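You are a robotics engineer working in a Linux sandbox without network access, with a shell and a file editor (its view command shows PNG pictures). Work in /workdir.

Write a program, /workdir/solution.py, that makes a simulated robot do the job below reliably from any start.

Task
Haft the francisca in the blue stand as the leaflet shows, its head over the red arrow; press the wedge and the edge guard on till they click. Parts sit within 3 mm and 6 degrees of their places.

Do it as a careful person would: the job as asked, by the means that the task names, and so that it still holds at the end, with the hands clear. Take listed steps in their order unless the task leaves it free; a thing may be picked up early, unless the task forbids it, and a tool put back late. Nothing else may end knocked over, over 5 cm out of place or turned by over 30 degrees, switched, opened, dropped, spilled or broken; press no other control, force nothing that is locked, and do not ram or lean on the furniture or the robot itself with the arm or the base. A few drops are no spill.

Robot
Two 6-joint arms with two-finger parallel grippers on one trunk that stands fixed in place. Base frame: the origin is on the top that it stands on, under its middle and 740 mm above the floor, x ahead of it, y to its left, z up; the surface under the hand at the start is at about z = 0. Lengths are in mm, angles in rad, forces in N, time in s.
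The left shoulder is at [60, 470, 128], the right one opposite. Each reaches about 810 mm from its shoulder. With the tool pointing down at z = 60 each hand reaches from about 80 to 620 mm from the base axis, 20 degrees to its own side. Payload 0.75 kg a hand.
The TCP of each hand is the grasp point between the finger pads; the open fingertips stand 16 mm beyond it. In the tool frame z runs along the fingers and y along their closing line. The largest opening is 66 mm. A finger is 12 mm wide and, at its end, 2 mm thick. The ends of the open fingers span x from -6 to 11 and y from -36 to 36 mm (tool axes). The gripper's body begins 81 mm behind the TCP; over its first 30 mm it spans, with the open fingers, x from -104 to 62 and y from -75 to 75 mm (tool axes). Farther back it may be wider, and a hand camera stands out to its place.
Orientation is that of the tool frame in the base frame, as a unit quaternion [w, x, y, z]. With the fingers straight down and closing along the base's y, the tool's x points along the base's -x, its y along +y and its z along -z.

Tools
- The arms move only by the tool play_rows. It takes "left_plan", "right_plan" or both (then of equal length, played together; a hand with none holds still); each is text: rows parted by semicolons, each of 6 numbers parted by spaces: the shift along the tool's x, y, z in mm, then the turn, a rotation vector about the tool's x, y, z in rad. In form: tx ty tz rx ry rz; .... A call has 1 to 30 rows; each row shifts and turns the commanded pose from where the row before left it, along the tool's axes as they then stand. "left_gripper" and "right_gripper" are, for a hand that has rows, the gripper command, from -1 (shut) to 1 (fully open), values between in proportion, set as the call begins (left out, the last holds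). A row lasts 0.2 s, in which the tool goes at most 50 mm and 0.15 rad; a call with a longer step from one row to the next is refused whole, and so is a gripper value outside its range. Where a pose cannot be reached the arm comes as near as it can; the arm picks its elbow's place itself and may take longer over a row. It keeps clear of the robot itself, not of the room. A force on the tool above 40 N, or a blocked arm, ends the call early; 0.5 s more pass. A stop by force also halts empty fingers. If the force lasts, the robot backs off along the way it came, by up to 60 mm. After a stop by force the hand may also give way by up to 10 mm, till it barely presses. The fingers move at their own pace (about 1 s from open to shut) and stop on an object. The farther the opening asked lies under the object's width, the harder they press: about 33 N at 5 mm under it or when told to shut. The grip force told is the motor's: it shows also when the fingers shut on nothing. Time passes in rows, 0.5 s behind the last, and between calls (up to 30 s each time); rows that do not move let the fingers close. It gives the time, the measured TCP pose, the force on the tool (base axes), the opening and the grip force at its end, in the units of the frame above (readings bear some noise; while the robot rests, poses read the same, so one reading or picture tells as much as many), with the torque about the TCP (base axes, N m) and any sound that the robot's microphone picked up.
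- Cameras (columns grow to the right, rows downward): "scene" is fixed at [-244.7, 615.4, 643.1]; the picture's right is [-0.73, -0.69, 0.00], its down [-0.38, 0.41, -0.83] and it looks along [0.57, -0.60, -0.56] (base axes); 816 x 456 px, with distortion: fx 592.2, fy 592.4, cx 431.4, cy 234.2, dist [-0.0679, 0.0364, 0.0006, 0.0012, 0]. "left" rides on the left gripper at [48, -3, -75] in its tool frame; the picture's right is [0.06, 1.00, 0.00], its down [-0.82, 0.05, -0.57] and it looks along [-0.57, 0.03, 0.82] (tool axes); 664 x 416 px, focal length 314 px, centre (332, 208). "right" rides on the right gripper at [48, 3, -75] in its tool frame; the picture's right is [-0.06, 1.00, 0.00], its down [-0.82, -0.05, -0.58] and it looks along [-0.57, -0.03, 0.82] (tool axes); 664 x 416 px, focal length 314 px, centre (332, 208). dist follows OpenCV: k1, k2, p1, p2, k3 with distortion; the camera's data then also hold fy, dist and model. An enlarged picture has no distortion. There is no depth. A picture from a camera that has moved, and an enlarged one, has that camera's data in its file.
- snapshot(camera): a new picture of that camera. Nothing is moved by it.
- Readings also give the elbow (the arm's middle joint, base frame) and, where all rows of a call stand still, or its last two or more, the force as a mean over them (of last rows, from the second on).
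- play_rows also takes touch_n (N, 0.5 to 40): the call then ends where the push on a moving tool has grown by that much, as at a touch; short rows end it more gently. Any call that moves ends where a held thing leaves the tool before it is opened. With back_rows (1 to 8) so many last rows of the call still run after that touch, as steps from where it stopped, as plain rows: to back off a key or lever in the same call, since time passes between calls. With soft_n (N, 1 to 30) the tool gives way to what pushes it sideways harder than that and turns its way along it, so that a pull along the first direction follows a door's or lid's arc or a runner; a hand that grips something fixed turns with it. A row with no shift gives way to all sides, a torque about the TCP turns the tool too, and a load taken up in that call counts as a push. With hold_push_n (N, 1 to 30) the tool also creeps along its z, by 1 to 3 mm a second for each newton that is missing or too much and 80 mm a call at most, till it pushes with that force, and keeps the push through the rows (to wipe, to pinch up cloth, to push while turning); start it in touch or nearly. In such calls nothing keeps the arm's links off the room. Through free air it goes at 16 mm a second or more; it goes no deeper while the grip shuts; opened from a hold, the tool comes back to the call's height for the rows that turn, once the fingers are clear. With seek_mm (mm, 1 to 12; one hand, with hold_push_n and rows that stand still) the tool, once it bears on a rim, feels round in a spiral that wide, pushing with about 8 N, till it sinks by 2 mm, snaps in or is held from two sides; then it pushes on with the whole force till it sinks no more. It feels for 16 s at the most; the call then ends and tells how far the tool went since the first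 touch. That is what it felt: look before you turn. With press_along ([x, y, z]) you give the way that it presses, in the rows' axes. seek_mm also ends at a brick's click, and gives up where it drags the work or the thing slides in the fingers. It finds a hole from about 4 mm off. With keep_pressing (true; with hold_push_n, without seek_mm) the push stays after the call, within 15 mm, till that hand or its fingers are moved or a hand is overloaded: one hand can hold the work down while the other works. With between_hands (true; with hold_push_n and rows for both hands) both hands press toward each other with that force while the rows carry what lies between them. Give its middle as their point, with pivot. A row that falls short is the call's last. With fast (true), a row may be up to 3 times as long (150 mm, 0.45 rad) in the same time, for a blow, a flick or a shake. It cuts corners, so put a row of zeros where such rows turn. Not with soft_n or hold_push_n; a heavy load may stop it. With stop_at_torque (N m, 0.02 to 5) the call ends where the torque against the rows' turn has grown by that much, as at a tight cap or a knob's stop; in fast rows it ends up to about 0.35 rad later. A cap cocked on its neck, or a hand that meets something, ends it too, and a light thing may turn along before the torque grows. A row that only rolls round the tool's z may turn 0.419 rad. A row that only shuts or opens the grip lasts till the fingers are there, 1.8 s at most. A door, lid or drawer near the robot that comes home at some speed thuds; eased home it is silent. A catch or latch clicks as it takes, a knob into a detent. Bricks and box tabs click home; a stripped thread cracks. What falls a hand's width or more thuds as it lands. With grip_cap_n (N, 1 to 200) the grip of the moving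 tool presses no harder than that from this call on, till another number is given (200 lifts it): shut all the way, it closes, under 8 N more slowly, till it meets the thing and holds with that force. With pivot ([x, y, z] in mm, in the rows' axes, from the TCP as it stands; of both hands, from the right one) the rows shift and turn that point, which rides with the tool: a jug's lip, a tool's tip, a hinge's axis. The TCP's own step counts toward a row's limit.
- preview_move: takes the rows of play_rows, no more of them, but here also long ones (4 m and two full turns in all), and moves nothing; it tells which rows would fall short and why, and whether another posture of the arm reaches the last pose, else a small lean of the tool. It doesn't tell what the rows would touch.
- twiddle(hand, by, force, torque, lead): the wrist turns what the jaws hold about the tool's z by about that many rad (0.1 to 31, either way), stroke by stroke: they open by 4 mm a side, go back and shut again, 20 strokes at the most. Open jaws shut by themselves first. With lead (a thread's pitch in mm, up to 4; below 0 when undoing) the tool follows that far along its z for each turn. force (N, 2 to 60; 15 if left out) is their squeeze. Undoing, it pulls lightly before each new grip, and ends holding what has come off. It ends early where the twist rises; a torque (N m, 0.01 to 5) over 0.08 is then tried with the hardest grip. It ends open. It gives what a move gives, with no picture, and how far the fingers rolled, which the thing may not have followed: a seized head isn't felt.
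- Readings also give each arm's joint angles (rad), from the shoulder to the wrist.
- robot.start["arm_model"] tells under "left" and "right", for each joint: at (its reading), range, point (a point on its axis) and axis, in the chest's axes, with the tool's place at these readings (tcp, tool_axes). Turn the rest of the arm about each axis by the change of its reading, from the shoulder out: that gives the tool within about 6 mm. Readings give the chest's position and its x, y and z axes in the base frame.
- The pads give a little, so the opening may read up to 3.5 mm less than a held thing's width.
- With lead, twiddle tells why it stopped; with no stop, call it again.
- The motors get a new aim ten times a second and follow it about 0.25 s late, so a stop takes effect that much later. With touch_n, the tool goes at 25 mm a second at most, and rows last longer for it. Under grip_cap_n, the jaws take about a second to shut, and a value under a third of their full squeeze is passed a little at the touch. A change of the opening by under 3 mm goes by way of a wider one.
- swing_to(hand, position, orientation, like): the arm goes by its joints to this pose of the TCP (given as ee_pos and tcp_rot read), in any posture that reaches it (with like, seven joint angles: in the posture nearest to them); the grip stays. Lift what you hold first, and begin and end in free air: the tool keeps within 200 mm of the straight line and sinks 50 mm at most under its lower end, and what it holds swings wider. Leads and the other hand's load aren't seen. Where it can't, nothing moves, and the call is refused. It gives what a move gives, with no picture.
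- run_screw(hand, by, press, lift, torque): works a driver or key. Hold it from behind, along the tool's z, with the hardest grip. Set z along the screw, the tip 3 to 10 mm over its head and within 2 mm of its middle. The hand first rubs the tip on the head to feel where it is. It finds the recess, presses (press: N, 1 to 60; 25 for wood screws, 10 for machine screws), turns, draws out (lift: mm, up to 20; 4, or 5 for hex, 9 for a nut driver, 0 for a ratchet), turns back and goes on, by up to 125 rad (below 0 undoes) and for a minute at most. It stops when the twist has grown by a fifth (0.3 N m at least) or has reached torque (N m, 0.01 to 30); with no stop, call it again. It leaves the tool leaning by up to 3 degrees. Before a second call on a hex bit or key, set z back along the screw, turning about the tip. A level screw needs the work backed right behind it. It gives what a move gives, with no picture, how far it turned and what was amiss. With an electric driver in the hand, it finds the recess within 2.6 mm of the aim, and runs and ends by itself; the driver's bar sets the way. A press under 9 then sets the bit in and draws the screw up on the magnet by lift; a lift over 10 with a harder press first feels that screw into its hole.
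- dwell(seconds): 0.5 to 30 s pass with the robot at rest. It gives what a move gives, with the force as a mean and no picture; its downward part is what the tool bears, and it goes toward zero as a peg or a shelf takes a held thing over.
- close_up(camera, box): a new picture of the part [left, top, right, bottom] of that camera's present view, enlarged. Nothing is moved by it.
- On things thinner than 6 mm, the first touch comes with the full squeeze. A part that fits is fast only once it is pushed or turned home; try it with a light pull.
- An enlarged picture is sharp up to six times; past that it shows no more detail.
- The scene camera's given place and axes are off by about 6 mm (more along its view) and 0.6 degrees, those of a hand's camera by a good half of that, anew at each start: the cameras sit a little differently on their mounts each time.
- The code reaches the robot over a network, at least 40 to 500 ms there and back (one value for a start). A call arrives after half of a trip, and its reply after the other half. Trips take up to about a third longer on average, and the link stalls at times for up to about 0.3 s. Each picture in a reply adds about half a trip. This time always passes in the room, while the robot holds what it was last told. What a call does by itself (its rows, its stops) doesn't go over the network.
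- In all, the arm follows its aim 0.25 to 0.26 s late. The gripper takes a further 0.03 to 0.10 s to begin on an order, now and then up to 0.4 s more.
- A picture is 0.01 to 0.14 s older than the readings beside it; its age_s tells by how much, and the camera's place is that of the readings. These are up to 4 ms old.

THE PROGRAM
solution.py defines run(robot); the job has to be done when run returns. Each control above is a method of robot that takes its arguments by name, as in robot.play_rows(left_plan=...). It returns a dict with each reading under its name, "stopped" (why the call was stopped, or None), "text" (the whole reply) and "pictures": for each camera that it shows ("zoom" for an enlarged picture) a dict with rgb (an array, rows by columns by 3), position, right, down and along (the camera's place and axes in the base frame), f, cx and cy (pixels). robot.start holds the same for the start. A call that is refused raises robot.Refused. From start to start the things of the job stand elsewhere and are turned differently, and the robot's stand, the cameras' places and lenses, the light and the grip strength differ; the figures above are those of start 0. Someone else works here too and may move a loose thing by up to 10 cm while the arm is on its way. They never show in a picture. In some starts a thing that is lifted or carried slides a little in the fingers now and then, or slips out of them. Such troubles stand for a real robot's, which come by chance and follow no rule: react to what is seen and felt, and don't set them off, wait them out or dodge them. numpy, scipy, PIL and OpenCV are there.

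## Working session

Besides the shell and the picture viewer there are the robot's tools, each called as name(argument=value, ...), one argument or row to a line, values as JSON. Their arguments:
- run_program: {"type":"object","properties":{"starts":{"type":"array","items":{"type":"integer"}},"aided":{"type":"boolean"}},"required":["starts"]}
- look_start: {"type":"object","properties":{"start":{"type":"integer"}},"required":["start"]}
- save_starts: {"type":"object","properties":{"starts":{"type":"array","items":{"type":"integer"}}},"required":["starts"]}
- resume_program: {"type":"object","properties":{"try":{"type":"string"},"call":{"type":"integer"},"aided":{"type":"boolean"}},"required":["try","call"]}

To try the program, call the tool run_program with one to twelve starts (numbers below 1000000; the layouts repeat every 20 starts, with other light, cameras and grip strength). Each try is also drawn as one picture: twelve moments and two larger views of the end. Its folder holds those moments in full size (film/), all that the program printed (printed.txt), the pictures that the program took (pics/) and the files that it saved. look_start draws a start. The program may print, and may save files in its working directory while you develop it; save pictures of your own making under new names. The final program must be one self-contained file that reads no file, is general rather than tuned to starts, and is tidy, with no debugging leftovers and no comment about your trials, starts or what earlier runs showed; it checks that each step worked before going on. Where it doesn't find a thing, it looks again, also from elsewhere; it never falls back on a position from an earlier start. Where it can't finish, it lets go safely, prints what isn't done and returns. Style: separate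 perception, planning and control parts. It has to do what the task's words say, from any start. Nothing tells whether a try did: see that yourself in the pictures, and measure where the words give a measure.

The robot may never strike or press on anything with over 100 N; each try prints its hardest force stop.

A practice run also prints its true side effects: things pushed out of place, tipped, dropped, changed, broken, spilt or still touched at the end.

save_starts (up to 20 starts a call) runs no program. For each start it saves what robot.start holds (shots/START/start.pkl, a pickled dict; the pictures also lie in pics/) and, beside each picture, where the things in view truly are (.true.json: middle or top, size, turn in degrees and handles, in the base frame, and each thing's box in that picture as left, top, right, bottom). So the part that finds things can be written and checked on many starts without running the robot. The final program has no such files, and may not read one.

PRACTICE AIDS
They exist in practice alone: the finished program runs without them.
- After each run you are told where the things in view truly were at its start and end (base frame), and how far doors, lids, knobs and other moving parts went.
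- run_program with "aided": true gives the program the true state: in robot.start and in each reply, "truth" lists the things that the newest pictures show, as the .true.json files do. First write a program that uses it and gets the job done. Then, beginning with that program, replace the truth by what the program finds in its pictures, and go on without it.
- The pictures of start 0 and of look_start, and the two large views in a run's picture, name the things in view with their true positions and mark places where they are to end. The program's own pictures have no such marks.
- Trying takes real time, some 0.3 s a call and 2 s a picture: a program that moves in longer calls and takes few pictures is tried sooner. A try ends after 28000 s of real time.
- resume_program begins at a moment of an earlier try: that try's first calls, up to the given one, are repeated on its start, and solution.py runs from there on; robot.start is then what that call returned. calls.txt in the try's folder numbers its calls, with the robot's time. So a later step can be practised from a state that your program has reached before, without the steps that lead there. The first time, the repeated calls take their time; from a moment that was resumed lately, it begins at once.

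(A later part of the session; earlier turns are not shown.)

```bash
cd /workdir/dev; cat src/g_plan.py src/h_grasp.py src/i_search.py
```

```text
# ======================================================================================
# Planning
# ======================================================================================

def finger_points():
    """Points on the finger at +y, as it stands when shut."""
    sections = [(16, -1, 8.8, 0, 1.3), (-34, -16, 19.3, 3.4, 21.7), (-49, -26, 32, 2.5, 26), (-81, -22, 25, 2.5, 26)]
    z, *limits = np.array(sections[::-1]).T
    points = []
    for at in (16, 12, 8, 3, -2, -8, -14, -21, -28, -35, -42, -49, -59, -70):
        x0, x1, y0, y1 = (np.interp(at, z, limit) for limit in limits)
        points += [(x, y, at) for x in np.linspace(x0, x1, 3 if at > -25 else 4) for y in (y0, y1)]
    return np.array(points)


FINGER_POINTS = finger_points()
LINK_POINTS = [np.vstack([solid.surface(spacing) for solid in solids])
               for solids, spacing in ((UPPER_ARM_SOLIDS[1:], 45), (FOREARM_SOLIDS, 40), (GRIPPER_SOLIDS, 19))]
PART_POINTS = {kind: np.vstack([solid.surface(10) for solid in solids]) for kind, solids in SOLIDS.items()}
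FAR = 30.0


def distances(points, solids, far=FAR):
    """Each point's least distance from the solids, up to far."""
    flat = points.reshape(-1, 3)
    least = np.full(len(flat), far)
    columns, low, high = np.ascontiguousarray(flat.T), flat.min(0), flat.max(0)
    for solid in solids:
        reach = np.abs(solid.t[:3, :3]) @ solid.half + far
        a, b = solid.t[:3, 3] - reach, solid.t[:3, 3] + reach
        if (a < high).all() and (b > low).all():
            near = np.nonzero((columns[2] < b[2]) & (columns[1] > a[1]) & (columns[1] < b[1])
                              & (columns[0] > a[0]) & (columns[0] < b[0]) & (columns[2] > a[2]))[0]
            least[near] = np.minimum(least[near], solid.distance(flat[near]))
    return least.reshape(points.shape[:-1])


def clearance(points, solids, far=FAR):
    return distances(points, solids, far).min(-1)


def hand_clearance(tools, opening, solids, fine=False):
    """The room left round a hand. In fine work a little room at the finger tips counts for more."""
    finger = FINGER_POINTS + np.multiply.outer(opening, Y / 2)[..., None, :]
    gain = np.interp(FINGER_POINTS[:, 2], [-30, 12], [1.2, 4]) if fine else 1.0
    room = np.minimum(*((distances(apply(tools, finger * [1, s, 1]), solids) * gain).min(-1) for s in (1, -1)))
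    return np.minimum(room, clearance(apply(tools, LINK_POINTS[2]), solids))


def arm_clearance(side, q, opening, solids, load=None, fine=False):
    """The room left round a whole arm, with the points of its load (tool axes), in these postures."""
    upper, fore, tool = arm_frames(side, q)
    links = np.concatenate([apply(upper, LINK_POINTS[0]), apply(fore, LINK_POINTS[1])], -2)
    room = np.minimum(hand_clearance(tool, opening, solids, fine), clearance(links, solids, FAR + 5) - 5)
    front = LINK_POINTS[2][LINK_POINTS[2][:, 2] > -150]
    if load is not None:
        room = np.minimum(room, clearance(apply(tool, load), solids))
        front = np.vstack([front, load[::4]])
    own = np.minimum(clearance(apply(inv(fore) @ tool, front), FOREARM_SOLIDS[:2]) * 3,
                     clearance(apply(inv(upper) @ tool, front), UPPER_ARM_SOLIDS))
    return np.where(joint_room(q) < 0, -FAR, np.minimum(room, own))


def line(a, b, spacing=10.0):
    """Poses on the straight way from a to b, both included."""
    turn = log_rot(a[:3, :3].T @ b[:3, :3])
    count = int(max(np.linalg.norm(b[:3, 3] - a[:3, 3]), 200 * np.linalg.norm(turn)) / spacing) + 2
    return np.array([pose(a[:3, 3] + s * (b[:3, 3] - a[:3, 3]), a[:3, :3] @ exp_rot(s * turn))
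                     for s in np.linspace(0, 1, count)])


def joint_line(a, b, spacing=0.05):
    return np.linspace(a, b, int(np.abs((b - a) * [1, 1, 0.8, 0.5, 0.5, 0.4]).max() / spacing) + 2)


def smooth(q):
    """Whether the joints follow a row of near poses without a leap or a limit."""
    return joint_room(q).min() >= 0 and np.abs(np.diff(q, axis=0)).max(initial=0) < 0.22


class Router:
    """Finds a way of one arm, in its joints, that keeps clear of the solids."""

    def __init__(self, side, opening, solids, load=None):
        self.room = functools.partial(arm_clearance, side, opening=opening, solids=solids, load=load)
        self.side, self.random = side, np.random.default_rng(0)

    def free(self, a, b):
        """Whether a leg keeps the margin, which shrinks to the room that there is at the way's ends."""
        q = joint_line(a, b)
        need = np.min([room - 1 + 60 * np.abs(q - end).max(1) for end, room in self.ends], 0)
        return bool((self.room(q) >= np.minimum(need, self.margin)).all())

    def route(self, start, goal):
        start = np.clip(start, JOINT_LOW, JOINT_HIGH)
        self.ends = list(zip((start, goal), self.room(np.array([start, goal]))))
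        for self.margin in (27.0, 16.0):
            corners = [start, goal] if self.free(start, goal) else self.search(start, goal)
            if corners:
                corners = self.shorten(corners)
                return np.vstack([joint_line(a, b) for a, b in zip(corners, corners[1:])])
        return None

    def search(self, start, goal):
        """Grows a tree from either end, at first by lifting and backing the hand, till they meet."""
        trees = [[[start]], [[goal]]]
        hints = [(k, inverse(self.side, shifted(t, up * Z - back * t[:3, 2])))
                 for up, back in ((90, 0), (40, 70), (180, 40), (0, 120), (260, 0))
                 for k, t in enumerate(forward(self.side, np.array([start, goal])))]
        for n in range(400):
            k, q = hints[n] if n < len(hints) else (n % 2, None)
            branch = trees[k][0]
            if q is None:
                branch = trees[k][self.random.integers(len(trees[k]))]
                q = branch[-1] + self.random.normal(size=6) * [0.35, 0.3, 0.35, 0.7, 0.5, 0.7]
            q = np.clip(q, JOINT_LOW, JOINT_HIGH)
            if self.room(q[None])[0] < self.margin or not self.free(branch[-1], q):
                continue
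            trees[k].append(branch + [q])
            for other in sorted(trees[1 - k], key=lambda path: np.abs(path[-1] - q).sum())[:3]:
                if self.free(q, other[-1]):
                    return (trees[k][-1] + other[::-1])[::1 - 2 * k]
        return None

    def shorten(self, corners):
        kept, i = [corners[0]], 0
        while i < len(corners) - 1:
            i = next(j for j in range(len(corners) - 1, i, -1) if j == i + 1 or self.free(corners[i], corners[j]))
            kept.append(corners[i])
        return kept


LEAST_ROOM = 6.0


def pinches(kind):
    """Where the pads may hold a part: point, closing direction, width, how deep in the jaws, cost."""
    if kind == "head":
        return ([((x, 0, 28), Y, 17.9 - 0.124 * x, deep, abs(x - 44) / 15 + (6 - deep) / 10)
                 for x in (44, 50, 56) for deep in (0, 3, 6)] + [((40, 0, 25), Z, 26, deep, 2.0) for deep in (-4, 0)])
    if kind == "wedge":
        return ([((0, 0, 37), Y, 6.3, 0, 0.0)]
                + [((0, y, 36), X, 20, deep, 1.0 - deep / 8) for y in (-4, 0, 4) for deep in (-5, 0)])
    if kind == "guard":
        return ([((x, 0, z), Y, 14.8, 0, abs(x) / 15 + z / 10) for x in (-20, 0, 20) for z in (0, 5)]
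                + [((x, y, 0), Z, 27.6, 0, 2.0 + abs(x) / 15) for x in (-20, 0, 20) for y in (-4, 4)])
    a, b = MESHES[kind].high[:2] if kind != "haft" else (15, 10.9)
    spots = {"haft": [(z, deep, abs(z - 150) / 40 + (8 - deep) / 10) for z in (90, 120, 150, 180, 228) for deep in (8, 2)],
             "ring": [(s * z, deep, cost) for z, deep, cost in ((4.3, 1, 0), (4.5, 0, 0.8), (5.8, 0, 2.5)) for s in (1, -1)],
             "collar": [(z, 2, abs(z) / 12) for z in (-9, -3, 3, 9)],
             "grip": [(z, 5, abs(z) / 30) for z in (-36, -18, 0, 18, 36)]}[kind]
    return [((0, 0, z), rot_z(turn)[:, 0], 2 * np.hypot(a * np.cos(turn), b * np.sin(turn)), deep,
             cost + 0.8 * np.sin(2 * turn) ** 2 + 0.2 * np.cos(turn) ** 2)
            for turn in np.arange(12) * 15 * DEG for z, deep, cost in spots]


@functools.cache
def grasps(kind):
    """Tool poses in a part's frame at which it can be held, with their widths and costs."""
    quarter = np.array([0, 12, 24, 34, 45, 55, 68, 80] + [37] * (kind == "ring"))
    angles = np.unique(np.r_[quarter, 180 - quarter, 180 + quarter, 360 - quarter, 90, 270] % 360) * DEG
    tools, widths, costs = [], [], []
    for point, closing, width, deep, cost in pinches(kind):
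        for y in (closing, -closing):
            x = Z if abs(y[2]) < 0.9 else X
            tools.append(pose(point, np.c_[x, y, cross(x, y)] @ rot_y(angles)) @ pose(deep * Z - PAD))
            widths += [width] * len(angles)
            costs += [cost] * len(angles)
    tools, widths, costs = np.vstack(tools), np.array(widths), np.array(costs)
    fits = hand_clearance(tools, widths + 7, SOLIDS[kind]) > 1.5
    return tools[fits], widths[fits], costs[fits]


def crowding(room):
    """The cost of working with this much room."""
    return np.where(room < LEAST_ROOM, np.inf, np.maximum(18 - room, 0) / 6)


def awkwardness(q):
    return np.where(joint_room(q) < 0, np.inf, np.maximum(0.25 - joint_room(q), 0) * 4)


def screen(side, tools, opening, solids):
    """The cost of each tool pose taken by itself."""
    cost = awkwardness(inverse(side, tools))
    able = np.isfinite(cost)
    if able.any():
        cost[able] += crowding(hand_clearance(tools[able], opening[able], solids, True))
    return cost


def way_room(side, corners, opening, solids):
    """The least room on the tool's straight ways from corner to corner, and their cost."""
    q = inverse(side, np.vstack([line(a, b, 12) for a, b in zip(corners, corners[1:])]))
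    room = arm_clearance(side, q, opening, solids, fine=True).min() if smooth(q) else -FAR
    return room, awkwardness(q).max() + crowding(room)


class Carry:
    """A hand, its grasp of a part (as turned by one of its symmetries) and the goal: a spot, or else its seat."""

    def __init__(self, part, spot, side=None, symmetry=None, grasp=None, width=0.0):
        self.part, self.spot, self.side, self.symmetry, self.grasp, self.width = part, spot, side, symmetry, grasp, width
        self.opening, self.back, self.lean, self.cost = OPEN, 0.0, pose(), np.inf

    @property
    def gates(self):
        return self.part.gates if self.spot is None else []

    @property
    def hover(self):
        return (self.gates or [10.0])[0] + 30

    def goal(self, short):
        """The part's pose this far short of its goal."""
        return self.part.seat(short) if self.spot is None else shifted(self.spot, short * Z)

    def tool(self, short):
        return self.goal(short) @ (self.lean if short < min(self.gates, default=0) - 15 else pose()) @ self.grasp

    def mouth(self, t):
        """Points of the part's leading end, for a pose of it."""
        return apply(t, [(x, 0, self.part.mesh.low[2]) for x in ((-40, 40) if self.part.kind == "guard" else (0,))])

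    def miss(self):
        """How far the part is short of its goal, how far its leading end is off the way there, and its turn."""
        goal = self.goal(0)
        shifts, out = self.mouth(self.part.t) - self.mouth(goal), self.goal(1)[:3, 3] - goal[:3, 3]
        return shifts.mean(0) @ out, np.linalg.norm(cross(shifts, out), axis=1).max(), distance(goal, self.part.t)[1]

    def pick_corners(self, start):
        tool = start @ self.grasp
        return [tool @ pose(-self.back * Z), tool, shifted(tool, (self.back + 20) * Z)]

    def place_corners(self):
        return [self.tool(self.hover), self.tool(max(min(self.gates, default=0) - 16, 0)), self.tool(0),
                self.tool(0) @ pose(-self.back * Z)]

    def pick_room(self, start, solids):
        return way_room(self.side, self.pick_corners(start), self.opening, solids)

    def place_room(self, solids):
        return way_room(self.side, self.place_corners(), self.width + 10, solids)

    def choose_approach(self, start, solids):
        """Settles how wide the hand opens and from how far it comes. Returns the cost of the whole carry."""
        found = [(np.inf, 0.0, OPEN)]
        for self.back, cost in ((50.0, 0.0), (28.0, 1.0)):
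            cost += self.place_room(solids)[1] if min(found)[0] > 3 else np.inf
            for self.opening, extra in ((self.width + 22, 0.0), (self.width + 11, 0.7)) if cost < np.inf else ():
                found.append((cost + extra + self.pick_room(start, solids)[1], self.back, self.opening))
        cost, self.back, self.opening = min(found)
        return cost

    def choose_lean(self, solids):
        """Lets a ring lean within its play where that gives the hand more room. Returns the room."""
        found = []
        for angle in (0, 2, -2, 4, -4) if self.part.kind == "ring" and self.gates else (0,):
            self.lean = pose(rot=exp_rot(self.grasp[:3, 1] * angle * DEG))
            room = self.place_room(solids)[0]
            found.append((min(room, 12) - abs(angle) / 2, room, self.lean))
        _, room, self.lean = max(found, key=first)
        return room


def plan_carry(part, start, spot, solids, limit=np.inf):
    """The best hand and grasp that pick a part up at start and take it to a spot or its seat, or None."""
    (tools, widths, costs), options, blank = grasps(part.kind), [], Carry(part, spot)
    for side in HANDS:
        picks = costs + awkwardness(inverse(side, start @ tools))
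        able = np.nonzero((picks < limit) & ((start @ tools)[:, 2, 2] < -0.1))[0]
        picks[able] += screen(side, start @ tools[able], widths[able] + 10, solids)
        able = able[picks[able] < limit]
        for symmetry in SYMMETRIES[part.kind]:
            holds = symmetry @ tools[able]
            cost = picks[able] + screen(side, blank.goal(0) @ holds, widths[able] + 10, solids)
            cost += awkwardness(inverse(side, blank.goal(blank.hover) @ holds))
            options += [(c, side, symmetry, i) for c, i in zip(cost, able) if c < limit]
    best = None
    for rough, side, symmetry, i in sorted(options, key=first)[:60]:
        if best and rough > best.cost + 0.5:
            break
        carry = Carry(part, spot, side, symmetry, symmetry @ tools[i], widths[i])
        carry.cost = costs[i] + carry.choose_approach(start @ symmetry, solids)
        if carry.cost < (best.cost if best else limit):
            best = carry
    return best


class Planner:
    """Chooses the next thing to carry: a part to its seat, or one that is awkward or in the way to a better spot."""

    EASY = 5.5
    STAGES = {"haft": [LYING], "ring": [np.eye(3)], "grip": [np.eye(3)], "collar": [np.eye(3)],
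              "head": [LYING, LYING.T], "wedge": [LYING], "guard": [np.eye(3), ON_END]}

    def __init__(self, world):
        self.world = world

    def later(self, part):
        return self.world.parts[self.world.parts.index(part) + 1:]

    def solids_at_turn(self, part, but=None):
        """The solids as they will stand when a part's turn has come."""
        earlier = self.world.parts[:self.world.parts.index(part)]
        return (self.world.fixed_solids() + [s for p in earlier for s in p.solids(p.t if p.fitted else p.seat())]
                + [s for p in self.later(part) if p is not but for s in p.solids()])

    def direct(self, part, start=None, but=None, limit=np.inf):
        return plan_carry(part, part.t if start is None else start, None, self.solids_at_turn(part, but), limit)

    def blockers(self, part):
        """The later parts that lie on a part or on its way into its seat."""
        poses = [*shifted(part.t, np.outer(np.arange(8, 70, 8), Z)), *line(part.seat(part.gates[0] + 30), part.seat())]
        points = apply(np.array(poses), PART_POINTS[part.kind]).reshape(-1, 3)
        return [other for other in self.later(part) if other.kind not in PLACES and clearance(points, other.solids()) < 3]

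    def spots(self, part, solids):
        """Some free spots of the table within easy reach, those near the part first."""
        world, grid = self.world, spread(40, 560, -440, 440, 25, 27, 45)
        room = distances(grid, solids, 110.0)
        reach = np.min([np.abs(np.linalg.norm(grid - SHOULDER[side], axis=1) - 400) for side in HANDS], 0)
        merit = np.minimum(room, 60 + part.mesh.radius) - np.maximum(reach - 50, 0) / 2 - np.linalg.norm(grid - part.t[:3, 3], axis=1) / 30
        able = (room > 30) & (world.ground(grid) == 0) & (np.linalg.norm(grid - world.stand.t[:3, 3], axis=1) > 140)
        found = []
        for spot in grid[able][np.argsort(-merit[able])]:
            if len(found) < 8 and all(np.linalg.norm(spot - other) > 80 for other in found):
                found.append(spot * [1, 1, 0])
        return found

    def set_downs(self, part, rests):
        """Poses in which a part can be set down on the table."""
        yaws = np.array([0, 90, 45, 135, 180, 270, 225, 315])[:8 if part.kind in PLACES else 4] * DEG
        solids = [solid for solid in self.world.solids([part]) if solid is not TABLE]
        for spot, rest, yaw in itertools.product(self.spots(part, solids), rests, yaws):
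            rot = rot_z(yaw) @ rest
            t = pose(spot - rot @ part.mesh.middle * [1, 1, 0] - (part.mesh.v @ rot[2]).min() * Z, rot)
            points = apply(t, PART_POINTS[part.kind])
            if clearance(points, solids) > 10 and points[:, 0].min() > -20:
                yield t

    def staging(self, part, limit=np.inf):
        """The carry to a spot from which the part is easiest to fit, if both moves cost less than limit."""
        best, solids = None, self.world.solids([part])
        for count, spot in enumerate(self.set_downs(part, self.STAGES[part.kind])):
            carry = plan_carry(part, part.t, spot, solids, limit)
            onward = carry and self.direct(part, spot, limit=limit)
            if onward:
                best, limit = carry, max(carry.cost, onward.cost)
            if best and limit < self.EASY - 2.5 + count / 8:
                break
        return best

    def find_spot(self, carry):
        """Gives a carry a spot that suits the grasp as it is: in a steady pose, or else as the part is held."""
        part, solids = carry.part, self.world.solids([carry.part])
        steady = [rest @ symmetry[:3, :3] for rest in self.STAGES[part.kind] for symmetry in SYMMETRIES[part.kind]]
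        for carry.spot in itertools.chain(self.set_downs(part, steady), self.set_downs(part, [part.t[:3, :3]])):
            if carry.place_room(solids)[0] > LEAST_ROOM:
                return True
        return False

    def choose_ring(self, part):
        """Gives the first of the rings' seats to the ring that is easier to fit there."""
        for other in self.later(part):
            if other.kind == part.kind:
                costs = [self.direct(part, t, other) for t in (part.t, other.t)]
                if costs[1] and (not costs[0] or costs[1].cost < costs[0].cost - 0.5):
                    for name in ("node", "chain", "examined", "moves"):
                        vars(part)[name], vars(other)[name] = vars(other)[name], vars(part)[name]

    def next_carry(self, part):
        """The carry that brings a part nearer to its seat, or None."""
        direct, blockers = self.direct(part), self.blockers(part)
        cost = direct.cost if direct else np.inf
        if cost < self.EASY and not blockers:
            return direct
        near = [other for other in self.later(part) if other.kind not in PLACES and other not in blockers
                and min(clearance(t[None, :3, 3], other.solids(), 200.0) for t in (part.t, part.seat())) < 160]
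        blockers += [other for other in near if self.direct(part, but=other, limit=cost - 1.5)]
        for other in blockers + [part] + (near if direct is None else []):
            carry = other.moves < 2 + 2 * (direct is None) and self.staging(other, cost - 1 if other is part else np.inf)
            if carry:
                return carry
        return direct


def camera_tools(arm, target, ranges, pitches, headings):
    """Tool poses from which a hand's camera has the target a little above the finger tips' line."""
    rots = tool_rot(*np.array(list(itertools.product(headings, pitches))).T)
    sight = arm.mount.t[:3, :3] @ unit([0, -0.2, 1])
    return np.vstack([pose(target - rots @ (arm.mount.t[:3, 3] + r * sight), rots) for r in ranges])


def viewpoints(arm, sights, solids, across=None, along=None, ranges=(190, 240, 300), pitches=range(35, 101, 13)):
    """Tool poses for looking at some points, best first: clear, with them in view, and across or along a line."""
    target = np.mean(sights, 0)
    side = arm.side
    tools = camera_tools(arm, target, ranges, np.array(pitches) * DEG, np.arange(-180, 180, 15) * DEG)
    q = inverse(side, tools)
    tools, q = tools[joint_room(q) > 0.05], q[joint_room(q) > 0.05]
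    if not len(q):
        return []
    room = arm_clearance(side, q, OPEN, solids)
    tools, q, room = tools[room > 18], q[room > 18], room[room > 18]
    if not len(q):
        return []
    eyes = (tools @ arm.mount.t)[:, :3, 3]
    rays = np.array(sights)[None] - eyes[:, None]
    between = eyes[:, None, None] + rays[:, :, None] * np.linspace(0.2, 0.85, 14)[:, None]
    spans = np.linalg.norm(target - eyes, axis=1)
    cost = 4 * (clearance(between, [solid for solid in solids if solid is not UNSEEN_THINGS]) < 3).mean(1)
    cost += (FAR - room) / 12 + spans / 300 + awkwardness(q) + 0.1 * np.abs(q - arm.posture).sum(1)
    for direction, weight in ((across, 3), (along, -4)):
        if direction is not None:
            cost += weight * ((target - eyes) @ unit(direction) / spans) ** 2
    return list(tools[np.argsort(cost)])


UNSEEN_THINGS, UNSEEN_LEAFLET = Solid(-100, 700, -600, 600, 0, 105), Solid(290, 700, -600, 600, 0, 275)


def raised_tool(arm):
    """A pose above everything on the table, as straight above the tool as the joints allow."""
    home = unit((SHOULDER[arm.side] - arm.t[:3, 3]) * [1, 1, 0])
    tools = shifted(arm.t, np.outer(np.arange(0, 200, 10), home) + (335 - arm.t[2, 3]) * Z)
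    return tools[np.argmax(joint_room(inverse(arm.side, tools)) > 0)]


def park_tool(side, swing=0.0):
    """A pose out of the way, high and beside the work, or swung from there about the shoulder."""
    t = pose((230, -SIDE[side] * 400, 330), tool_rot(SIDE[side] * 20 * DEG, 80 * DEG))
    return turned(t, SIDE[side] * swing * Z, SHOULDER[side])


def calibration_tools(arm, stand):
    """For each of some unlike postures, tool poses from which the stand is in view."""
    sign = SIDE[arm.side]
    return [camera_tools(arm, stand[:3, 3] + [-20, -sign * aside, 0], (350, 300, 260), [pitch * DEG],
                         sign * np.array([heading, heading + 15, heading - 15]) * DEG)
            for heading, pitch, aside in ((60, 95, 0), (15, 75, 0), (100, 65, 0), (60, 105, 170))]


class Coverage:
    """How much each spot of the table still needs to be looked at."""

    def __init__(self, world, middle, radius):
        grid = np.array([(x, y, 20.0) for x in range(-60, 661, 30) for y in range(-570, 571, 30)])
        self.spots = grid[distances(grid, world.fixed_solids()) > 5]
        self.need = np.exp(-(np.linalg.norm(self.spots - middle, axis=1) / radius) ** 4)

    def worth(self, eyes):
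        """How good a look at each spot a camera at each of these places can have."""
        rays = eyes[:, None] - self.spots
        ranges = np.linalg.norm(rays, axis=2)
        return np.clip((750 - ranges) / 300, 0, 1) * np.clip(rays[..., 2] / ranges * 2.5 - 0.8, 0, 1)

    def mark(self, view, bodies):
        self.need *= 1 - 0.85 * self.worth(view.t[None, :3, 3])[0] * view.shows(self.spots, bodies, 15)

    def tools(self, arm, solids):
        """The tool poses from which a hand's camera sees most of what is needed, and how much that is."""
        places = np.array(list(itertools.product(range(40, 541, 70), range(-490, 491, 70), (220, 300))), float)
        out = places - SHOULDER[arm.side]
        tools = np.vstack([pose(places, tool_rot(np.arctan2(out[:, 1], out[:, 0]), pitch * DEG, roll * DEG))
                           for pitch in (70, 90, 110) for roll in (-60, 0, 60)])
        tools = tools[joint_room(inverse(arm.side, tools)) > 0.1]
        cameras = tools @ arm.mount.t
        local = apply(inv(cameras), self.spots)
        u, v = np.moveaxis(local[..., :2] / np.maximum(local[..., 2:], 1), -1, 0)
        free = (np.abs(v) < 0.58) & (np.abs(u) < np.where(v < -0.3, 0.95, 0.33 + 0.35 * v))
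        gain = (free * self.worth(cameras[:, :3, 3])) @ self.need
        best = np.argsort(-gain)[:80]
        best = best[arm_clearance(arm.side, inverse(arm.side, tools[best]), OPEN, solids) > 25][:6]
        return list(tools[best]), gain[best].max(initial=0)
```

```bash
cd /workdir/dev; cat src/k_control.py src/l_survey.py src/n_job.py; cat full.py
```

```text
# ======================================================================================
# Control
# ======================================================================================

class Trouble(Exception):
    """A step did not work."""


class Joints:
    """How far each soft joint's aim has to lie from the angle that is wanted of it."""

    SAG = np.array([0, 0.62, 0.6, 0.8, 0.36, 0]) * DEG / 300
    LOAD = np.array([0, 0.51, 0.5, 1.6, 1.3, 0]) * DEG / 300
    FRICTION = np.array([0.3, 0.12, 0.17, 0.12, 0.12, 0.31]) * DEG
    WEIGHT = {"head": 1.0, "haft": 0.25}

    def __init__(self, state):
        self.state, self.bias, self.drag, self.lead = state, np.zeros(6), np.zeros(6), np.zeros(6)

    def aim(self, q, lead):
        """The aim for angles q, with lead (-1 to 1) the way in which each joint is to overcome its friction."""
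        side, held = self.state.side, self.state.held
        _, fore, tool = arm_frames(side, q)
        slopes = jacobian(side, q)
        elbow, wrist = (slopes[2] + cross(slopes[3:].T, point - tool[:3, 3])[:, 2]
                        for point in (fore[:3, 3], tool[:3, 3] - HAND_LENGTH * tool[:3, 2]))
        lever = np.r_[0, 0.6 * wrist[1:3] + 0.4 * slopes[2, 1:3] + [0.35 * elbow[1], 0], slopes[2, 3:]]
        sag = self.SAG * lever + self.LOAD * slopes[2] * (self.WEIGHT.get(held.kind, 0) if held else 0)
        return q + sag + self.bias + lead * np.maximum(self.FRICTION + 0.5 * np.abs(sag) + self.drag, 0)

    def aims(self, path):
        keep = np.exp(-np.abs(path[-1] - self.state.q).max() / 0.5)
        self.bias, self.drag, at, aims = self.bias * keep, self.drag * keep, self.state.q, []
        for q in path:
            moves = (np.abs(q - at) > 0.08 * DEG) | ((q - at) * self.lead > 0)
            self.lead, at = np.where(moves, np.sign(q - at), 0), np.where(moves, q, at)
            aims.append(self.aim(at, self.lead))
        return aims

    def learn(self, wanted):
        short = np.abs(self.lead) * np.clip(wanted - self.state.q, -DEG, DEG)
        self.bias += 0.5 * short
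        self.drag += 0.3 * short * self.lead


class Arm:
    """Drives one arm so that its tool truly gets where it is sent."""

    def __init__(self, robot, world, side):
        self.robot, self.world, self.side, self.state = robot, world, side, world.arms[side]
        self.joints = Joints(self.state)
        self.aim, self.aim_known = self.joints.aim(self.state.q, 0), False

    def note(self, reply):
        self.world.update(reply)
        self.world.sounds += re.findall(r"[a-z]+", str(reply.get("heard") or ""))
        return reply

    def anchor(self):
        """Tells the robot the commanded pose outright, which a stop leaves known only roughly."""
        if not self.aim_known:
            t, q = forward(self.side, self.aim), self.aim
            x, y, z, w = Rotation.from_matrix(t[:3, :3]).as_quat()
            with contextlib.suppress(self.robot.Refused):
                self.note(self.robot.swing_to(hand=self.side, position=t[:3, 3].tolist(), orientation=[w, x, y, z],
                                              like=[*q[:2].tolist(), 0.0, *q[2:].tolist()]))
                self.aim_known = True

    def play(self, aims, speed):
        """Sends joint aims as rows of at most this length."""
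        dense = np.vstack([joint_line(a, b, 0.01)[1:] for a, b in zip([self.aim, *aims], aims)])
        tools = forward(self.side, np.vstack([self.aim, dense]))
        shifts = np.linalg.norm(np.diff(tools[:, :3, 3], axis=0), axis=1)
        turns = Rotation.from_matrix(np.swapaxes(tools[:-1, :3, :3], 1, 2) @ tools[1:, :3, :3]).magnitude()
        way = np.cumsum(np.maximum(shifts / speed, turns / min(0.11, speed / 250)))
        marks = np.unique(np.r_[np.searchsorted(way, np.arange(1, way[-1])), len(way) - 1])
        marks = np.r_[marks, marks[-1], marks[-1]]
        for k in range(0, len(marks), 30):
            q = np.vstack([self.aim, dense[marks[k:k + 30]]])
            t = forward(self.side, q)
            rows = ";".join(" ".join("%.5f" % v for v in gap(a, b)) for a, b in zip(t, t[1:]))
            reply = self.note(self.robot.play_rows(**{self.side + "_plan": rows}))
            self.aim = q[-1]
            if reply["stopped"] or "out of reach" in reply["text"]:
                self.aim, self.aim_known = self.joints.aim(self.state.q, 0), False
                raise Trouble("the %s arm was stopped: %s" % (self.side, reply["stopped"] or "out of reach"))
            if self.state.held and self.state.width < SHUT:
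                raise Trouble("the %s has slipped out of the fingers" % self.state.held.kind)

    def follow(self, tools, speed, free=True):
        """Takes the tool through true poses. In free air the joints' ways are learnt from where it ends."""
        path = self.state.calibration.joints(np.asarray(tools))
        self.play(self.joints.aims(path), speed)
        if free:
            self.joints.learn(path[-1])

    def go(self, t, speed=15.0, free=True):
        """Moves the tool straight to t."""
        self.follow(line(self.state.t, t)[1:], speed, free)

    def settle(self, t, mm=1.0, tries=3):
        """Corrects the tool's pose till it is this near to t."""
        for _ in range(tries):
            shift, turn = distance(self.state.t, t)
            if shift > mm or turn > mm * DEG:
                self.go(t, 8.0)

    def relax(self):
        """Leaves the arm where it is, pressing on nothing."""
        self.joints.lead = np.zeros(6)
        self.play([self.joints.aim(self.state.q, 0)], 8.0)

    def grip(self, opening):
        command = float(np.clip(2 * opening / OPEN - 1, -1, 1))
        self.note(self.robot.play_rows(**{self.side + "_plan": "0 0 0 0 0 0", self.side + "_gripper": command}))

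    def obstacles(self):
        return self.world.solids(but=[self.state.held]) + self.world.arms[OTHER[self.side]].solids()

    def route(self, t):
        state, held = self.state, self.state.held
        load = apply(held.node.t, PART_POINTS[held.kind]) if held else None
        return Router(self.side, state.width, self.obstacles(), load).route(state.posture, inverse(self.side, t))

    def travel(self, *goals):
        """Takes the tool to the first of the goals to which there is a clear way."""
        q = next((q for q in map(self.route, goals) if q is not None), None)
        if q is None:
            raise Trouble("the %s arm finds no clear way" % self.side)
        self.anchor()
        self.follow(forward(self.side, q[1:]), 22.0 if self.state.held else 36.0)

    def park(self, swing=0.0):
        if distance(self.state.t, park_tool(self.side, swing))[0] > 60:
            self.travel(park_tool(self.side, swing))
        if self.state.width < OPEN - 5 and not self.state.held:
            self.grip(OPEN)


def make_room(arms, side):
    """Gets the other arm out of this one's way, if need be by parking this one first."""
    try:
        arms[OTHER[side]].park()
    except Trouble:
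        arms[side].park()
        arms[OTHER[side]].park()


class Survey:
    """Moves the cameras about till the fixtures and the missing parts are found."""

    def __init__(self, world, eyes, arms):
        self.world, self.eyes, self.arms = world, eyes, arms
        self.finder = self.coverage = None

    def find_fixtures(self):
        """Finds the stand and the leaflet with the scene camera, moving the arms out of its sight."""
        world, views = self.world, [self.eyes.view("scene").freeze(self.world.scene)]
        world.unknown = [UNSEEN_THINGS, UNSEEN_LEAFLET]
        for arm in self.arms.values():
            arm.anchor()
            arm.go(raised_tool(arm.state), 30.0)
        for swing in (0, -60 * DEG, 60 * DEG):
            for arm in self.arms.values():
                arm.park(swing)
            views.append(self.eyes.view("scene").freeze(world.scene))
            if find_stand(world, views) and find_leaflet(world, views):
                world.scene.expect(world.scene.t, 1.5, 0.2)
                return
        raise Trouble("the stand or the leaflet is not to be seen")

    def explore(self):
        """Finds the fixtures, calibrates the hands on them, and finds the loose parts."""
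        world = self.world
        self.find_fixtures()
        for part in world.parts:
            if part.kind in PLACES:
                part.put(world.stand.t @ PLACES[part.kind], mm=[2, 2, 1], deg=4)
        self.begin(world.stand.t[:3, 3] - 30 * X, 600)
        for side, arm in self.arms.items():
            located = 0
            for tools in calibration_tools(arm.state, world.stand.t):
                with contextlib.suppress(Trouble):
                    located += self.look(side, tools[arm_clearance(side, inverse(side, tools), OPEN, arm.obstacles()) > 25])
            if not located:
                raise Trouble("the %s hand's camera does not find the stand" % side)
        self.search()

    def find_again(self, part):
        """Looks for a part that is not where it was thought to be, at first near there."""
        self.world.unknown = [UNSEEN_THINGS]
        for arm in self.arms.values():
            arm.park()
        self.begin(part.t[:3, 3] * [1, 1, 0], 220)
        self.search()

    def begin(self, middle, radius):
        self.world.unknown = [UNSEEN_THINGS]
        self.finder, self.coverage = Finder(self.world), Coverage(self.world, middle, radius)
        self.finder.wide.append(self.eyes.view("scene").freeze(self.world.scene))

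    def look(self, side, tools):
        """Takes a view from the first of the tool poses that can be reached, and enlarges what it brings up."""
        make_room(self.arms, side)
        self.arms[side].travel(*tools[:4])
        view, finder = self.eyes.view(side), self.finder
        located = self.eyes.locate_hand(side, view)
        if located or self.arms[side].state.doubt < 0.8 * DEG:
            node = Node(view.t, 1.5, 0.4)
            finder.wide.append(view.freeze(node))
            self.coverage.mark(view, self.world.fixtures)
            for _, point, views in [sighting for sighting in finder.sightings() if view in sighting[2]][:6]:
                close = [other for other in finder.close if other.inside(other.project(point)[0], 90)]
                if len(close) < 3 and all(other.chain != view.chain for other in close) and view.project(point)[1] < 520:
                    finder.close.append(self.eyes.zoom(side, point[None], 60).freeze(node))
        return located

    def next_look(self, sighting):
        """A hand and its tool poses for a new view of a sighting, or else of the table where least is known."""
        found = []
        for side, arm in self.arms.items():
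            solids = self.world.solids()
            if sighting:
                _, point, views = sighting
                tools = viewpoints(arm.state, [point], solids, point - views[-1].t[:3, 3], None, (240, 300), range(61, 101, 13))
                found.append((len(tools), side, tools))
            else:
                tools, gain = self.coverage.tools(arm.state, solids)
                found.append((gain, side, tools))
        return max(found, key=first)[1:]

    def search(self):
        world, missing, visited = self.world, self.finder.missing(), []
        for count in range(24):
            left = self.finder.solve()
            if not self.finder.missing():
                break
            if count in (6, 15):
                self.coverage = Coverage(world, world.stand.t[:3, 3], 900)
            left = [s for s in left if sum(np.linalg.norm(s[1] - point) < 30 for point in visited) < 2 and count % 3 < 2]
            visited += [point for _, point, _ in left[:1]]
            with contextlib.suppress(Trouble):
                self.look(*self.next_look(left[0] if left else None))
        else:
            raise LookupError("cannot find the " + " and the ".join(part.kind for part in self.finder.missing()))
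        for part in missing:
            lay_flat(world, part)
        world.unknown, self.finder = [], None


# ======================================================================================
# The job
# ======================================================================================

class Job:
    MOST_TROUBLES = 8

    def __init__(self, robot):
        reading = robot.dwell(seconds=1.0)
        pictures = {side: robot.snapshot(camera=side)["pictures"][side] for side in HANDS}
        self.world = world = World(reading, {**pictures, "scene": robot.start["pictures"]["scene"]})
        self.eyes, self.arms = Eyes(robot, world), {side: Arm(robot, world, side) for side in HANDS}
        self.survey, self.planner, self.prepared = Survey(world, self.eyes, self.arms), Planner(world), False
        for side in HANDS:
            self.eyes.find_mount(side, self.eyes.view(side, pictures[side]))

    def pending(self):
        return [part for part in self.world.parts if not part.fitted]

    def next_carry(self):
        """At first the moves that clear the way for any part, then those for the part whose turn it is."""
        for part in [] if self.prepared else self.pending():
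            self.planner.choose_ring(part)
            carry = self.planner.next_carry(part)
            if carry and carry.spot is not None:
                return carry
        self.prepared, part = True, self.pending()[0]
        self.planner.choose_ring(part)
        carry = self.planner.next_carry(part)
        if not carry:
            raise LookupError("no hand can take the %s from where it lies" % part.kind)
        return carry

    def advance(self):
        """Does one carry. Returns whether it went without trouble."""
        for part in self.pending():
            if not part.known:
                self.survey.find_again(part)
        handler = Handler(self.world, self.eyes, self.arms, self.planner, self.next_carry())
        for action in (handler.run, handler.recover, handler.recover):
            try:
                return action()
            except Trouble as trouble:
                print("Trouble:", trouble)

    def assemble(self):
        self.survey.explore()
        for _ in range(40):
            if self.pending():
                self.advance()

    def finish(self):
        for side in HANDS:
            with contextlib.suppress(Trouble):
                make_room(self.arms, side)
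        left = self.pending()
        print("Not done: " + ", ".join(part.kind for part in left) if left else "The francisca is hafted.")


def run(robot):
    job = Job(robot)
    try:
        job.assemble()
    except (Trouble, LookupError) as trouble:
        print("Giving up:", trouble)
    job.finish()
"""dev runner: the real job with logging"""
from dv import *
import lib,traceback
LOG=None; N=[0]
def log(*a): print(*a,file=LOG,flush=True)
def wrap(cls,name,before=None,after=None):
    f=getattr(cls,name)
    def g(self,*a,**k):
        ctx=before(self,*a,**k) if before else None
        r=f(self,*a,**k)
        if after: after(self,r,ctx,*a,**k)
        return r
    setattr(cls,name,g)
def pic(name,views,bodies,w):
    ims=[overlay(v,bodies,w.known_parts()+w.fixtures,count=200) for v in views]; N[0]+=1
    h=max(i.shape[0] for i in ims); cv2.imwrite('o%03d_%s.jpg'%(N[0],name),np.hstack([np.pad(i,((0,h-i.shape[0]),(0,0),(0,0))) for i in ims])[:,:,::-1]); return N[0]
def ms(c): a,b,t=c.miss(); return 'short %.1f off %.1f turn %.1f'%(a,b,t/DEG)
TR={}
def tr(r,p):
    """estimate less truth"""
    c=apply(p.t,p.mesh.middle); T=[t for t in r.last.get('truth',[]) if p.kind==t['name'].split()[-1]]
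    if not T: return ''
    t=min(T,key=lambda t:np.linalg.norm(c-t['centre'])); y=np.arctan2(p.t[1,0],p.t[0,0])/DEG; tilt=angle_between(p.t[:3,2],Z*np.sign(p.t[2,2]))/DEG
    return 'E%s y%.0f t%.0f/%s'%((c-t['centre']).round(1),(y-t['yaw']+90)%180-90,tilt,t['tilt'])
def instrument(r):
    def m_after(e,f,ctx,views,bodies,nodes):
        k=pic(bodies[0].kind,views,bodies+e.world.fixtures,e.world)
        log('   fit',k,*['%s %s %s'%(b.kind,np.array([f.support(b,v) for v in views]),tr(r,b)) for b,t in zip(bodies,ctx[0]) if not b.fitted or b is bodies[0].base],'all %.2f'%f.support(),'arm',*['%.1f/%.1f'%(distance(t,a.t)[0],distance(t,a.t)[1]/DEG) for a,t in zip(e.world.arms.values(),ctx[1]) if a.node in f.free])
    wrap(Eyes,'measure',lambda e,v,b,n:([x.t for x in b],[a.t for a in e.world.arms.values()]),m_after)
    wrap(Eyes,'paint_fill',None,lambda e,x,c,v,p:log('   fill',round(float(x),2)))
    wrap(Eyes,'locate_hand',lambda e,s,v:e.world.arms[s].t,lambda e,x,c,s,v:log('  locate',s,x,G(c,e.world.arms[s].t)))
    wrap(Finder,'identify',None,lambda f,x,c,paint,pt,v:log('  identify',paint,pt.round(),len(v),x))
    wrap(Survey,'search',None,lambda s,x,c:log(' found',*['\n    %s %s %s'%(p.kind,P(p.t),tr(r,p)) for p in s.world.parts if not p.fitted and p.kind not in PLACES],'stand',P(s.world.stand.t),'call',r.n))
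    wrap(Arm,'travel',lambda a,*g:r.n,lambda a,x,c,*g:log('  travel',a.side,P(a.state.t).round(),'err %.1f'%min(distance(t,a.state.t)[0] for t in g),'call',r.n))
    def h_before(h):
        c=h.carry; log('CARRY',h.part.kind,h.side,'cost %.1f'%c.cost,'spot',None if c.spot is None else P(c.spot),'w %.0f open %.0f back %.0f'%(c.width,c.opening,c.back),'grasp',P(c.grasp),'call',r.n,'t',r.last.get('clock'))
    wrap(Handler,'run',h_before)
    wrap(Handler,'take',lambda h:h.part.t@h.carry.grasp,lambda h,x,c:log('  take',G(c,h.arm.state.t),'width',h.arm.state.width))
    def ch(h,x,c,v): log('   hold',pic('hold',[v],[h.part],h.world) if sys._getframe(2).f_code.co_name!='measure' else '',round(h.support,2),G(c,h.part.t),h.arm.state.width,tr(r,h.part))
    wrap(Handler,'check_hold',lambda h,v:h.part.t,ch)
    wrap(Handler,'measure',None,lambda h,x,c,g:log('  measure gate',g,ms(h.carry),'lean %.0f'%(distance(pose(),h.carry.lean)[1]/DEG)))
    wrap(Handler,'advance',None,lambda h,x,c,e,s:log('  advance',e,x,ms(h.carry),h.arm.state.force))
    wrap(Handler,'press',lambda h,*a:r.n,lambda h,x,c,*a:log('  press',r.n-c,ms(h.carry),h.arm.state.force,h.world.sounds))
    wrap(Handler,'inspect',None,lambda h,x,c:log('  inspect',x,ms(h.carry)))
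    wrap(Handler,'align',lambda h,g:r.n,lambda h,x,c,g:log('  aligned',r.n-c,ms(h.carry)))
    def adv(j):
        j.k=getattr(j,'k',0)+1
        pickle.dump((j.k,r.n,j.world,j.eyes.samples,j.prepared,{h:(a.joints,a.aim,a.aim_known) for h,a in j.arms.items()},r.start['pictures'] if 0 else {c:{**p,'rgb':np.zeros_like(p['rgb'])} for c,p in r.start['pictures'].items()}),open('state%02d.pkl'%j.k,'wb')); log('STATE',j.k,'call',r.n)
    wrap(Job,'advance',adv)
    tinit=Trouble.__init__
    def ti(self,*a): log('  !! TROUBLE',*a,'call',r.n); Exception.__init__(self,*a)
    Trouble.__init__=ti
def main(robot):
    global LOG
    os.system('cp -r /workdir/dev/src src'); LOG=open('dev.txt','w'); r=Rec(robot); instrument(r); t0=time.time(); c0=time.process_time()
    resume=open('/workdir/dev/resume.txt').read().strip() if os.path.exists('/workdir/dev/resume.txt') else ''
    try:
        if resume:
            k,n,w,samples,prep,arms,lens=pickle.load(open(resume,'rb')); r.n=n; r.start=dict(r.start,pictures=lens)
            j=Job.__new__(Job); j.k=k-1; j.world=w; j.eyes=Eyes(r,w); j.eyes.samples=samples; j.arms={h:Arm(r,w,h) for h in HANDS}; j.prepared=prep
            for h,a in j.arms.items(): a.joints,a.aim,a.aim_known=arms[h]
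            j.survey=Survey(w,j.eyes,j.arms); j.survey.explore=lambda:None; j.planner=Planner(w)
            lib.Job=lambda robot:j
        lib.run(r)
    except Exception: traceback.print_exc(file=sys.stdout)
    print('calls',r.n,'real',round(time.time()-t0),'cpu',round(time.process_time()-c0))
```

```bash
cd /workdir/dev; cat src/m_handle.py
```

```text
class Handler:
    """Does one carry: picks the part up, takes it to its goal, lets go and checks the outcome."""

    def __init__(self, world, eyes, arms, planner, carry):
        self.world, self.eyes, self.arms, self.planner, self.carry = world, eyes, arms, planner, carry
        self.part, self.side, self.arm = carry.part, carry.side, arms[carry.side]
        self.pinch, self.watched, self.support, self.heard = carry.grasp, False, 0.0, len(world.sounds)

    def run(self):
        make_room(self.arms, self.side)
        if self.pick():
            if self.carry.spot is None:
                self.fit()
            else:
                self.set_down()

    def solids(self):
        return self.world.solids([self.part])

    def lose(self, why):
        self.part.put(self.part.t)
        self.part.known = self.part.examined = False
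        raise Trouble("the %s %s" % (self.part.kind, why))

    # Picking up

    def sight(self, view):
        """Measures the part where it lies in a view of the hand's own camera."""
        part, before = self.part, self.arm.state.t
        fit = self.eyes.measure([view], [part], [part.node])
        if fit.support(part) + self.eyes.paint_fill(view, part) / 3 < 0.6:
            self.arm.state.node.t = before
            self.lose("is not where it was thought to be")
        self.eyes.learn(fit)

    def examine(self):
        """Looks at a tube end on, since from the side it can hardly be told how its oval is turned."""
        part = self.part
        end = max(apply(part.t, np.outer((1, -1), Z) * part.mesh.high), key=lambda point: point[2])
        tools = viewpoints(self.arm.state, [end], self.world.solids(), along=part.t[:3, 2], ranges=(150, 190, 240))
        self.arm.travel(*tools[:6])
        view = self.eyes.zoom(self.side, apply(part.t, part.mesh.v), 25)
        upright = abs(part.t[2, 2]) > np.cos(DEG)
        part.put(part.t, mm=[3, 3, 0.5 if upright else 2], deg=[0.5, 0.5, 12] if upright else 8)
        best_guess([view], part, rolls(part), self.world.known_parts() + self.world.fixtures)
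        self.sight(view)
        part.put(part.t, mm=[2, 2, 0.5 if upright else 2], deg=[0.5, 0.5, 0.8] if upright else 1.5)
        part.examined = True

    def pick(self):
        """Takes the part and lifts it. Returns False where a close look calls for another plan."""
        part, arm, carry = self.part, self.arm, self.carry
        part.relabel(carry.symmetry)
        start, solids = part.t, self.planner.solids_at_turn(part) if carry.spot is None else self.solids()

        def as_planned():
            return distance(start, part.t)[1] < 20 * DEG and carry.pick_room(part.t, solids)[0] > 3.5

        arm.grip(carry.opening)
        if part.kind in TUBES and not part.examined:
            self.examine()
            if not as_planned():
                return False
        arm.travel(carry.pick_corners(part.t)[0])
        self.sight(self.eyes.view(self.side))
        if not as_planned():
            return False
        if distance(arm.state.t, carry.pick_corners(part.t)[0])[0] > 6:
            arm.go(carry.pick_corners(part.t)[0])
        arm.go(part.t @ carry.grasp @ pose(-22 * Z))
        self.sight(self.eyes.view(self.side))
        self.take()
        arm.go(shifted(arm.state.t, (carry.back + 20) * Z), 5.0 if part.kind in PLACES else 10.0, free=False)
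        self.check_hold(self.eyes.view(self.side))
        return True

    def take(self):
        part, arm, carry = self.part, self.arm, self.carry
        tool, part.examined = part.t @ self.pinch, False
        arm.go(tool @ pose(-8 * Z), 10.0)
        arm.go(tool, 6.0)
        arm.settle(tool, 1.2, 2)
        arm.grip(0)
        if not max(carry.width - 5, SHUT) < arm.state.width < carry.width + (2 if part.kind in TUBES else 5):
            self.lose("is not between the fingers as it should be")
        arm.state.hold(part)
        carry.grasp = inv(part.node.t)

    def check_hold(self, view):
        """Finds how the part lies in the fingers, looking farther afield if it seems to have slid."""
        part, others = self.part, self.world.known_parts() + self.world.fixtures
        support = Fit([view], [part], [part.node], (5, 2.5, 1.2), others).support()
        if support < max(0.8 * self.support, 0.45):
            support = best_guess([view], part, slips(part, self.arm.state.t), others)
        self.support, self.carry.grasp = support, inv(part.node.t)
        if support < 0.3:
            raise Trouble("the %s cannot be made out in the fingers" % part.kind)

    # Setting down

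    def set_down(self):
        """Puts the part on the carry's spot, or on another one if the grasp does not suit that."""
        part, arm, carry = self.part, self.arm, self.carry
        for _ in range(3):
            suits = carry.spot is not None and carry.place_room(self.solids())[0] > 3
            if not suits and not self.planner.find_spot(carry):
                raise Trouble("there is no spot for the " + part.kind)
            if distance(arm.state.t, carry.tool(carry.hover))[0] < 12:
                break
            arm.travel(carry.tool(carry.hover))
            self.check_hold(self.eyes.view(self.side))
        arm.go(carry.tool(8), 10.0)
        self.press(4.0, 15)
        self.release()
        part.put(carry.spot, mm=[3, 3, 1], deg=[0.5, 0.5, 3])
        part.moves += 1
        self.sight(self.eyes.view(self.side))

    def press(self, lag, beyond):
        """Goes on past the goal in short steps till the part lags this far behind, or clicks."""
        heard = len(self.world.sounds)
        for short in np.arange(-1.0, -beyond, -4):
            self.arm.follow([self.carry.tool(short)], 3.0, free=False)
            if self.carry.miss()[0] - short > lag or "snap" in self.world.sounds[heard:]:
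                return

    def release(self):
        self.arm.relax()
        self.arm.state.let_go()
        self.back_off(self.arm.state.width + 11)

    def back_off(self, opening):
        self.arm.grip(opening)
        self.arm.go(self.arm.state.t @ pose(-self.carry.back * Z), 12.0)

    # Fitting

    def watch(self):
        """Brings the other hand's camera to where it sees the part's way in from another side."""
        carry, other = self.carry, self.arms[OTHER[self.side]]
        sights = [carry.mouth(carry.goal(gate)).mean(0) for gate in carry.gates]
        ghosts = [solid for tool in [*line(carry.tool(carry.hover), carry.tool(0), 60), carry.place_corners()[-1]]
                  for solid in arm_solids(self.side, tool, OPEN / 2)]
        eye = (carry.tool(carry.gates[0]) @ self.arm.state.mount.t)[:3, 3]
        tools = viewpoints(other.state, sights, self.solids() + ghosts, across=sights[0] - eye)
        with contextlib.suppress(Trouble):
            other.travel(*tools[:6])
            self.watched = True
            self.eyes.locate_hand(other.side, self.eyes.view(other.side))

    def views(self, points):
        camera = OTHER[self.side] if self.watched else "scene"
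        return [self.eyes.view(self.side), self.eyes.zoom(camera, points, 30)]

    def measure(self, gate):
        """Measures the part in the fingers against the things that it goes on."""
        part, carry = self.part, self.carry
        views = self.views(np.vstack([carry.mouth(carry.goal(gate + d)) for d in (-20, 30)]))
        bodies = [part] + self.world.fitted_parts()
        self.check_hold(views[0])
        self.eyes.learn(self.eyes.measure(views, bodies, [body.node for body in bodies]))
        if part.kind == "guard" and spine_evidence(part, views[1:]) < -0.5:
            part.relabel(HALF_TURNS[2])
        carry.grasp = inv(part.node.t)
        self.check_room()

    def check_room(self):
        if self.carry.choose_lean(self.solids()) < 2:
            raise Trouble("the %s does not lie in the fingers as it should" % self.part.kind)

    def align(self, gate):
        """Holds the part just before an opening, and corrects it till it is seen to be in line."""
        carry = self.carry
        for _ in range(4):
            tool = carry.tool(gate + 14)
            self.arm.go(tool, 8.0)
            self.measure(gate)
            shift, turn = distance(tool, carry.tool(gate + 14))
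            if shift < 3 and turn < 3 * DEG:
                break
        for count, short in enumerate((9, 5, 12, 8, 4, 10, 6, 3)):
            _, off, turn = carry.miss()
            if off < 1.0 + 0.2 * count and turn < (2 + 0.3 * count) * DEG:
                return
            self.arm.go(carry.tool(gate + short), 5.0)
        raise Trouble("the %s cannot be brought in line" % self.part.kind)

    def advance(self, end, speed):
        """Moves the part along its way in. Where it catches, it is moved round a little under a light push."""
        arm, carry = self.arm, self.carry
        start = carry.miss()[0]
        for short in np.linspace(start, end, int(abs(start - end) / 45) + 2)[1:]:
            arm.go(carry.tool(short), speed, free=False)
            if carry.miss()[0] - short > 7:
                tool, out = carry.tool(short), carry.goal(1)[:3, 3] - carry.goal(0)[:3, 3]
                circle = turn_onto(Z, out) @ rot_z(np.arange(17) * np.pi / 4) @ X
                arm.follow(shifted(tool, circle.reshape(-1, 3) * np.r_[np.linspace(1.5, 4, 16), 0][:, None]), 1.5, free=False)
            if carry.miss()[0] - short > 7:
                return False
        return True

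    def enter(self):
        """Threads the part through its openings till it is just short of its seat."""
        for gate in self.carry.gates:
            if gate != self.carry.gates[0] and not self.advance(gate + 22, 12.0):
                return False
            for _ in range(3):
                self.align(gate)
                if self.advance(max(gate - 12, 10), 4.0):
                    break
            else:
                return False
        return self.part.kind in CLICKING or self.advance(7, 12.0)

    def withdraw(self):
        short, off, _ = self.carry.miss()
        if short < self.carry.hover - 10 and off < 15:
            self.arm.go(shifted(self.arm.state.t, self.carry.goal(self.carry.hover)[:3, 3] - self.carry.goal(short)[:3, 3]),
                        8.0, free=False)

    def inspect(self):
        """Measures the part on its base, and tells whether it is there at all."""
        part, bodies = self.part, [self.part] + self.world.fitted_parts()
        views = self.views(apply(part.seat(), part.mesh.v))
        for shorts in ([0], np.arange(0, part.gates[0] + 1, 6)):
            part.mount()
            if len(shorts) > 1:
                best_guess(views, part, [part.seat(short) for short in shorts], bodies)
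            fit = self.eyes.measure(views, bodies, [body.node for body in bodies])
            if fit.support(part) > 0.4:
                self.eyes.learn(fit)
                return True
        return False

    def press_home(self, effort):
        self.press(*((25 + 8 * effort, 45) if self.part.kind in CLICKING else (4 + 4 * effort, 25)))
        self.release()

    def verify(self):
        """Checks that the part sits as it should, and takes it again to set it right if it does not."""
        part, carry = self.part, self.carry
        for count in range(4):
            if not self.inspect():
                self.lose("is not to be seen in its place")
            short, _, turn = carry.miss()
            clicked = [sound for sound in self.world.sounds[self.heard:] if sound in ("snap", "pop")][-1:] == ["snap"]
            if abs(short) < 2 + count / 2 and turn < (4 + count) * DEG and (clicked or part.kind not in CLICKING):
                part.fitted = True
                return
            if count < 3:
                self.arm.travel(part.t @ self.pinch @ pose(-carry.back * Z))
                self.take()
                self.arm.go(carry.tool(max(short, 0) + 4), 4.0, free=False)
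                self.advance(5, 6.0)
                self.press_home(count + 1)
        raise Trouble("the %s does not go home" % part.kind)

    def fit(self):
        self.check_room()
        self.arm.travel(self.carry.tool(self.carry.hover))
        self.watch()
        if not self.enter():
            raise Trouble("the %s catches on its way in" % self.part.kind)
        self.press_home(0)
        self.verify()

    # After trouble

    def recover(self):
        """Leaves the hand empty and clear, with the part put down, fitted after all, or noted as missing."""
        part, arm, carry = self.part, self.arm, self.carry
        if arm.state.held:
            arm.grip(0)
        if arm.state.held and arm.state.width >= SHUT:
            if carry.spot is None:
                self.withdraw()
            make_room(self.arms, self.side)
            self.set_down()
        elif arm.state.held:
            in_line = carry.spot is None and carry.miss()[1] < 15
            arm.state.let_go()
            part.known = False
            self.back_off(carry.opening)
            if in_line:
                self.verify()
        elif distance(arm.state.t, part.t @ self.pinch)[0] < carry.back - 10:
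            self.back_off(carry.opening)
```

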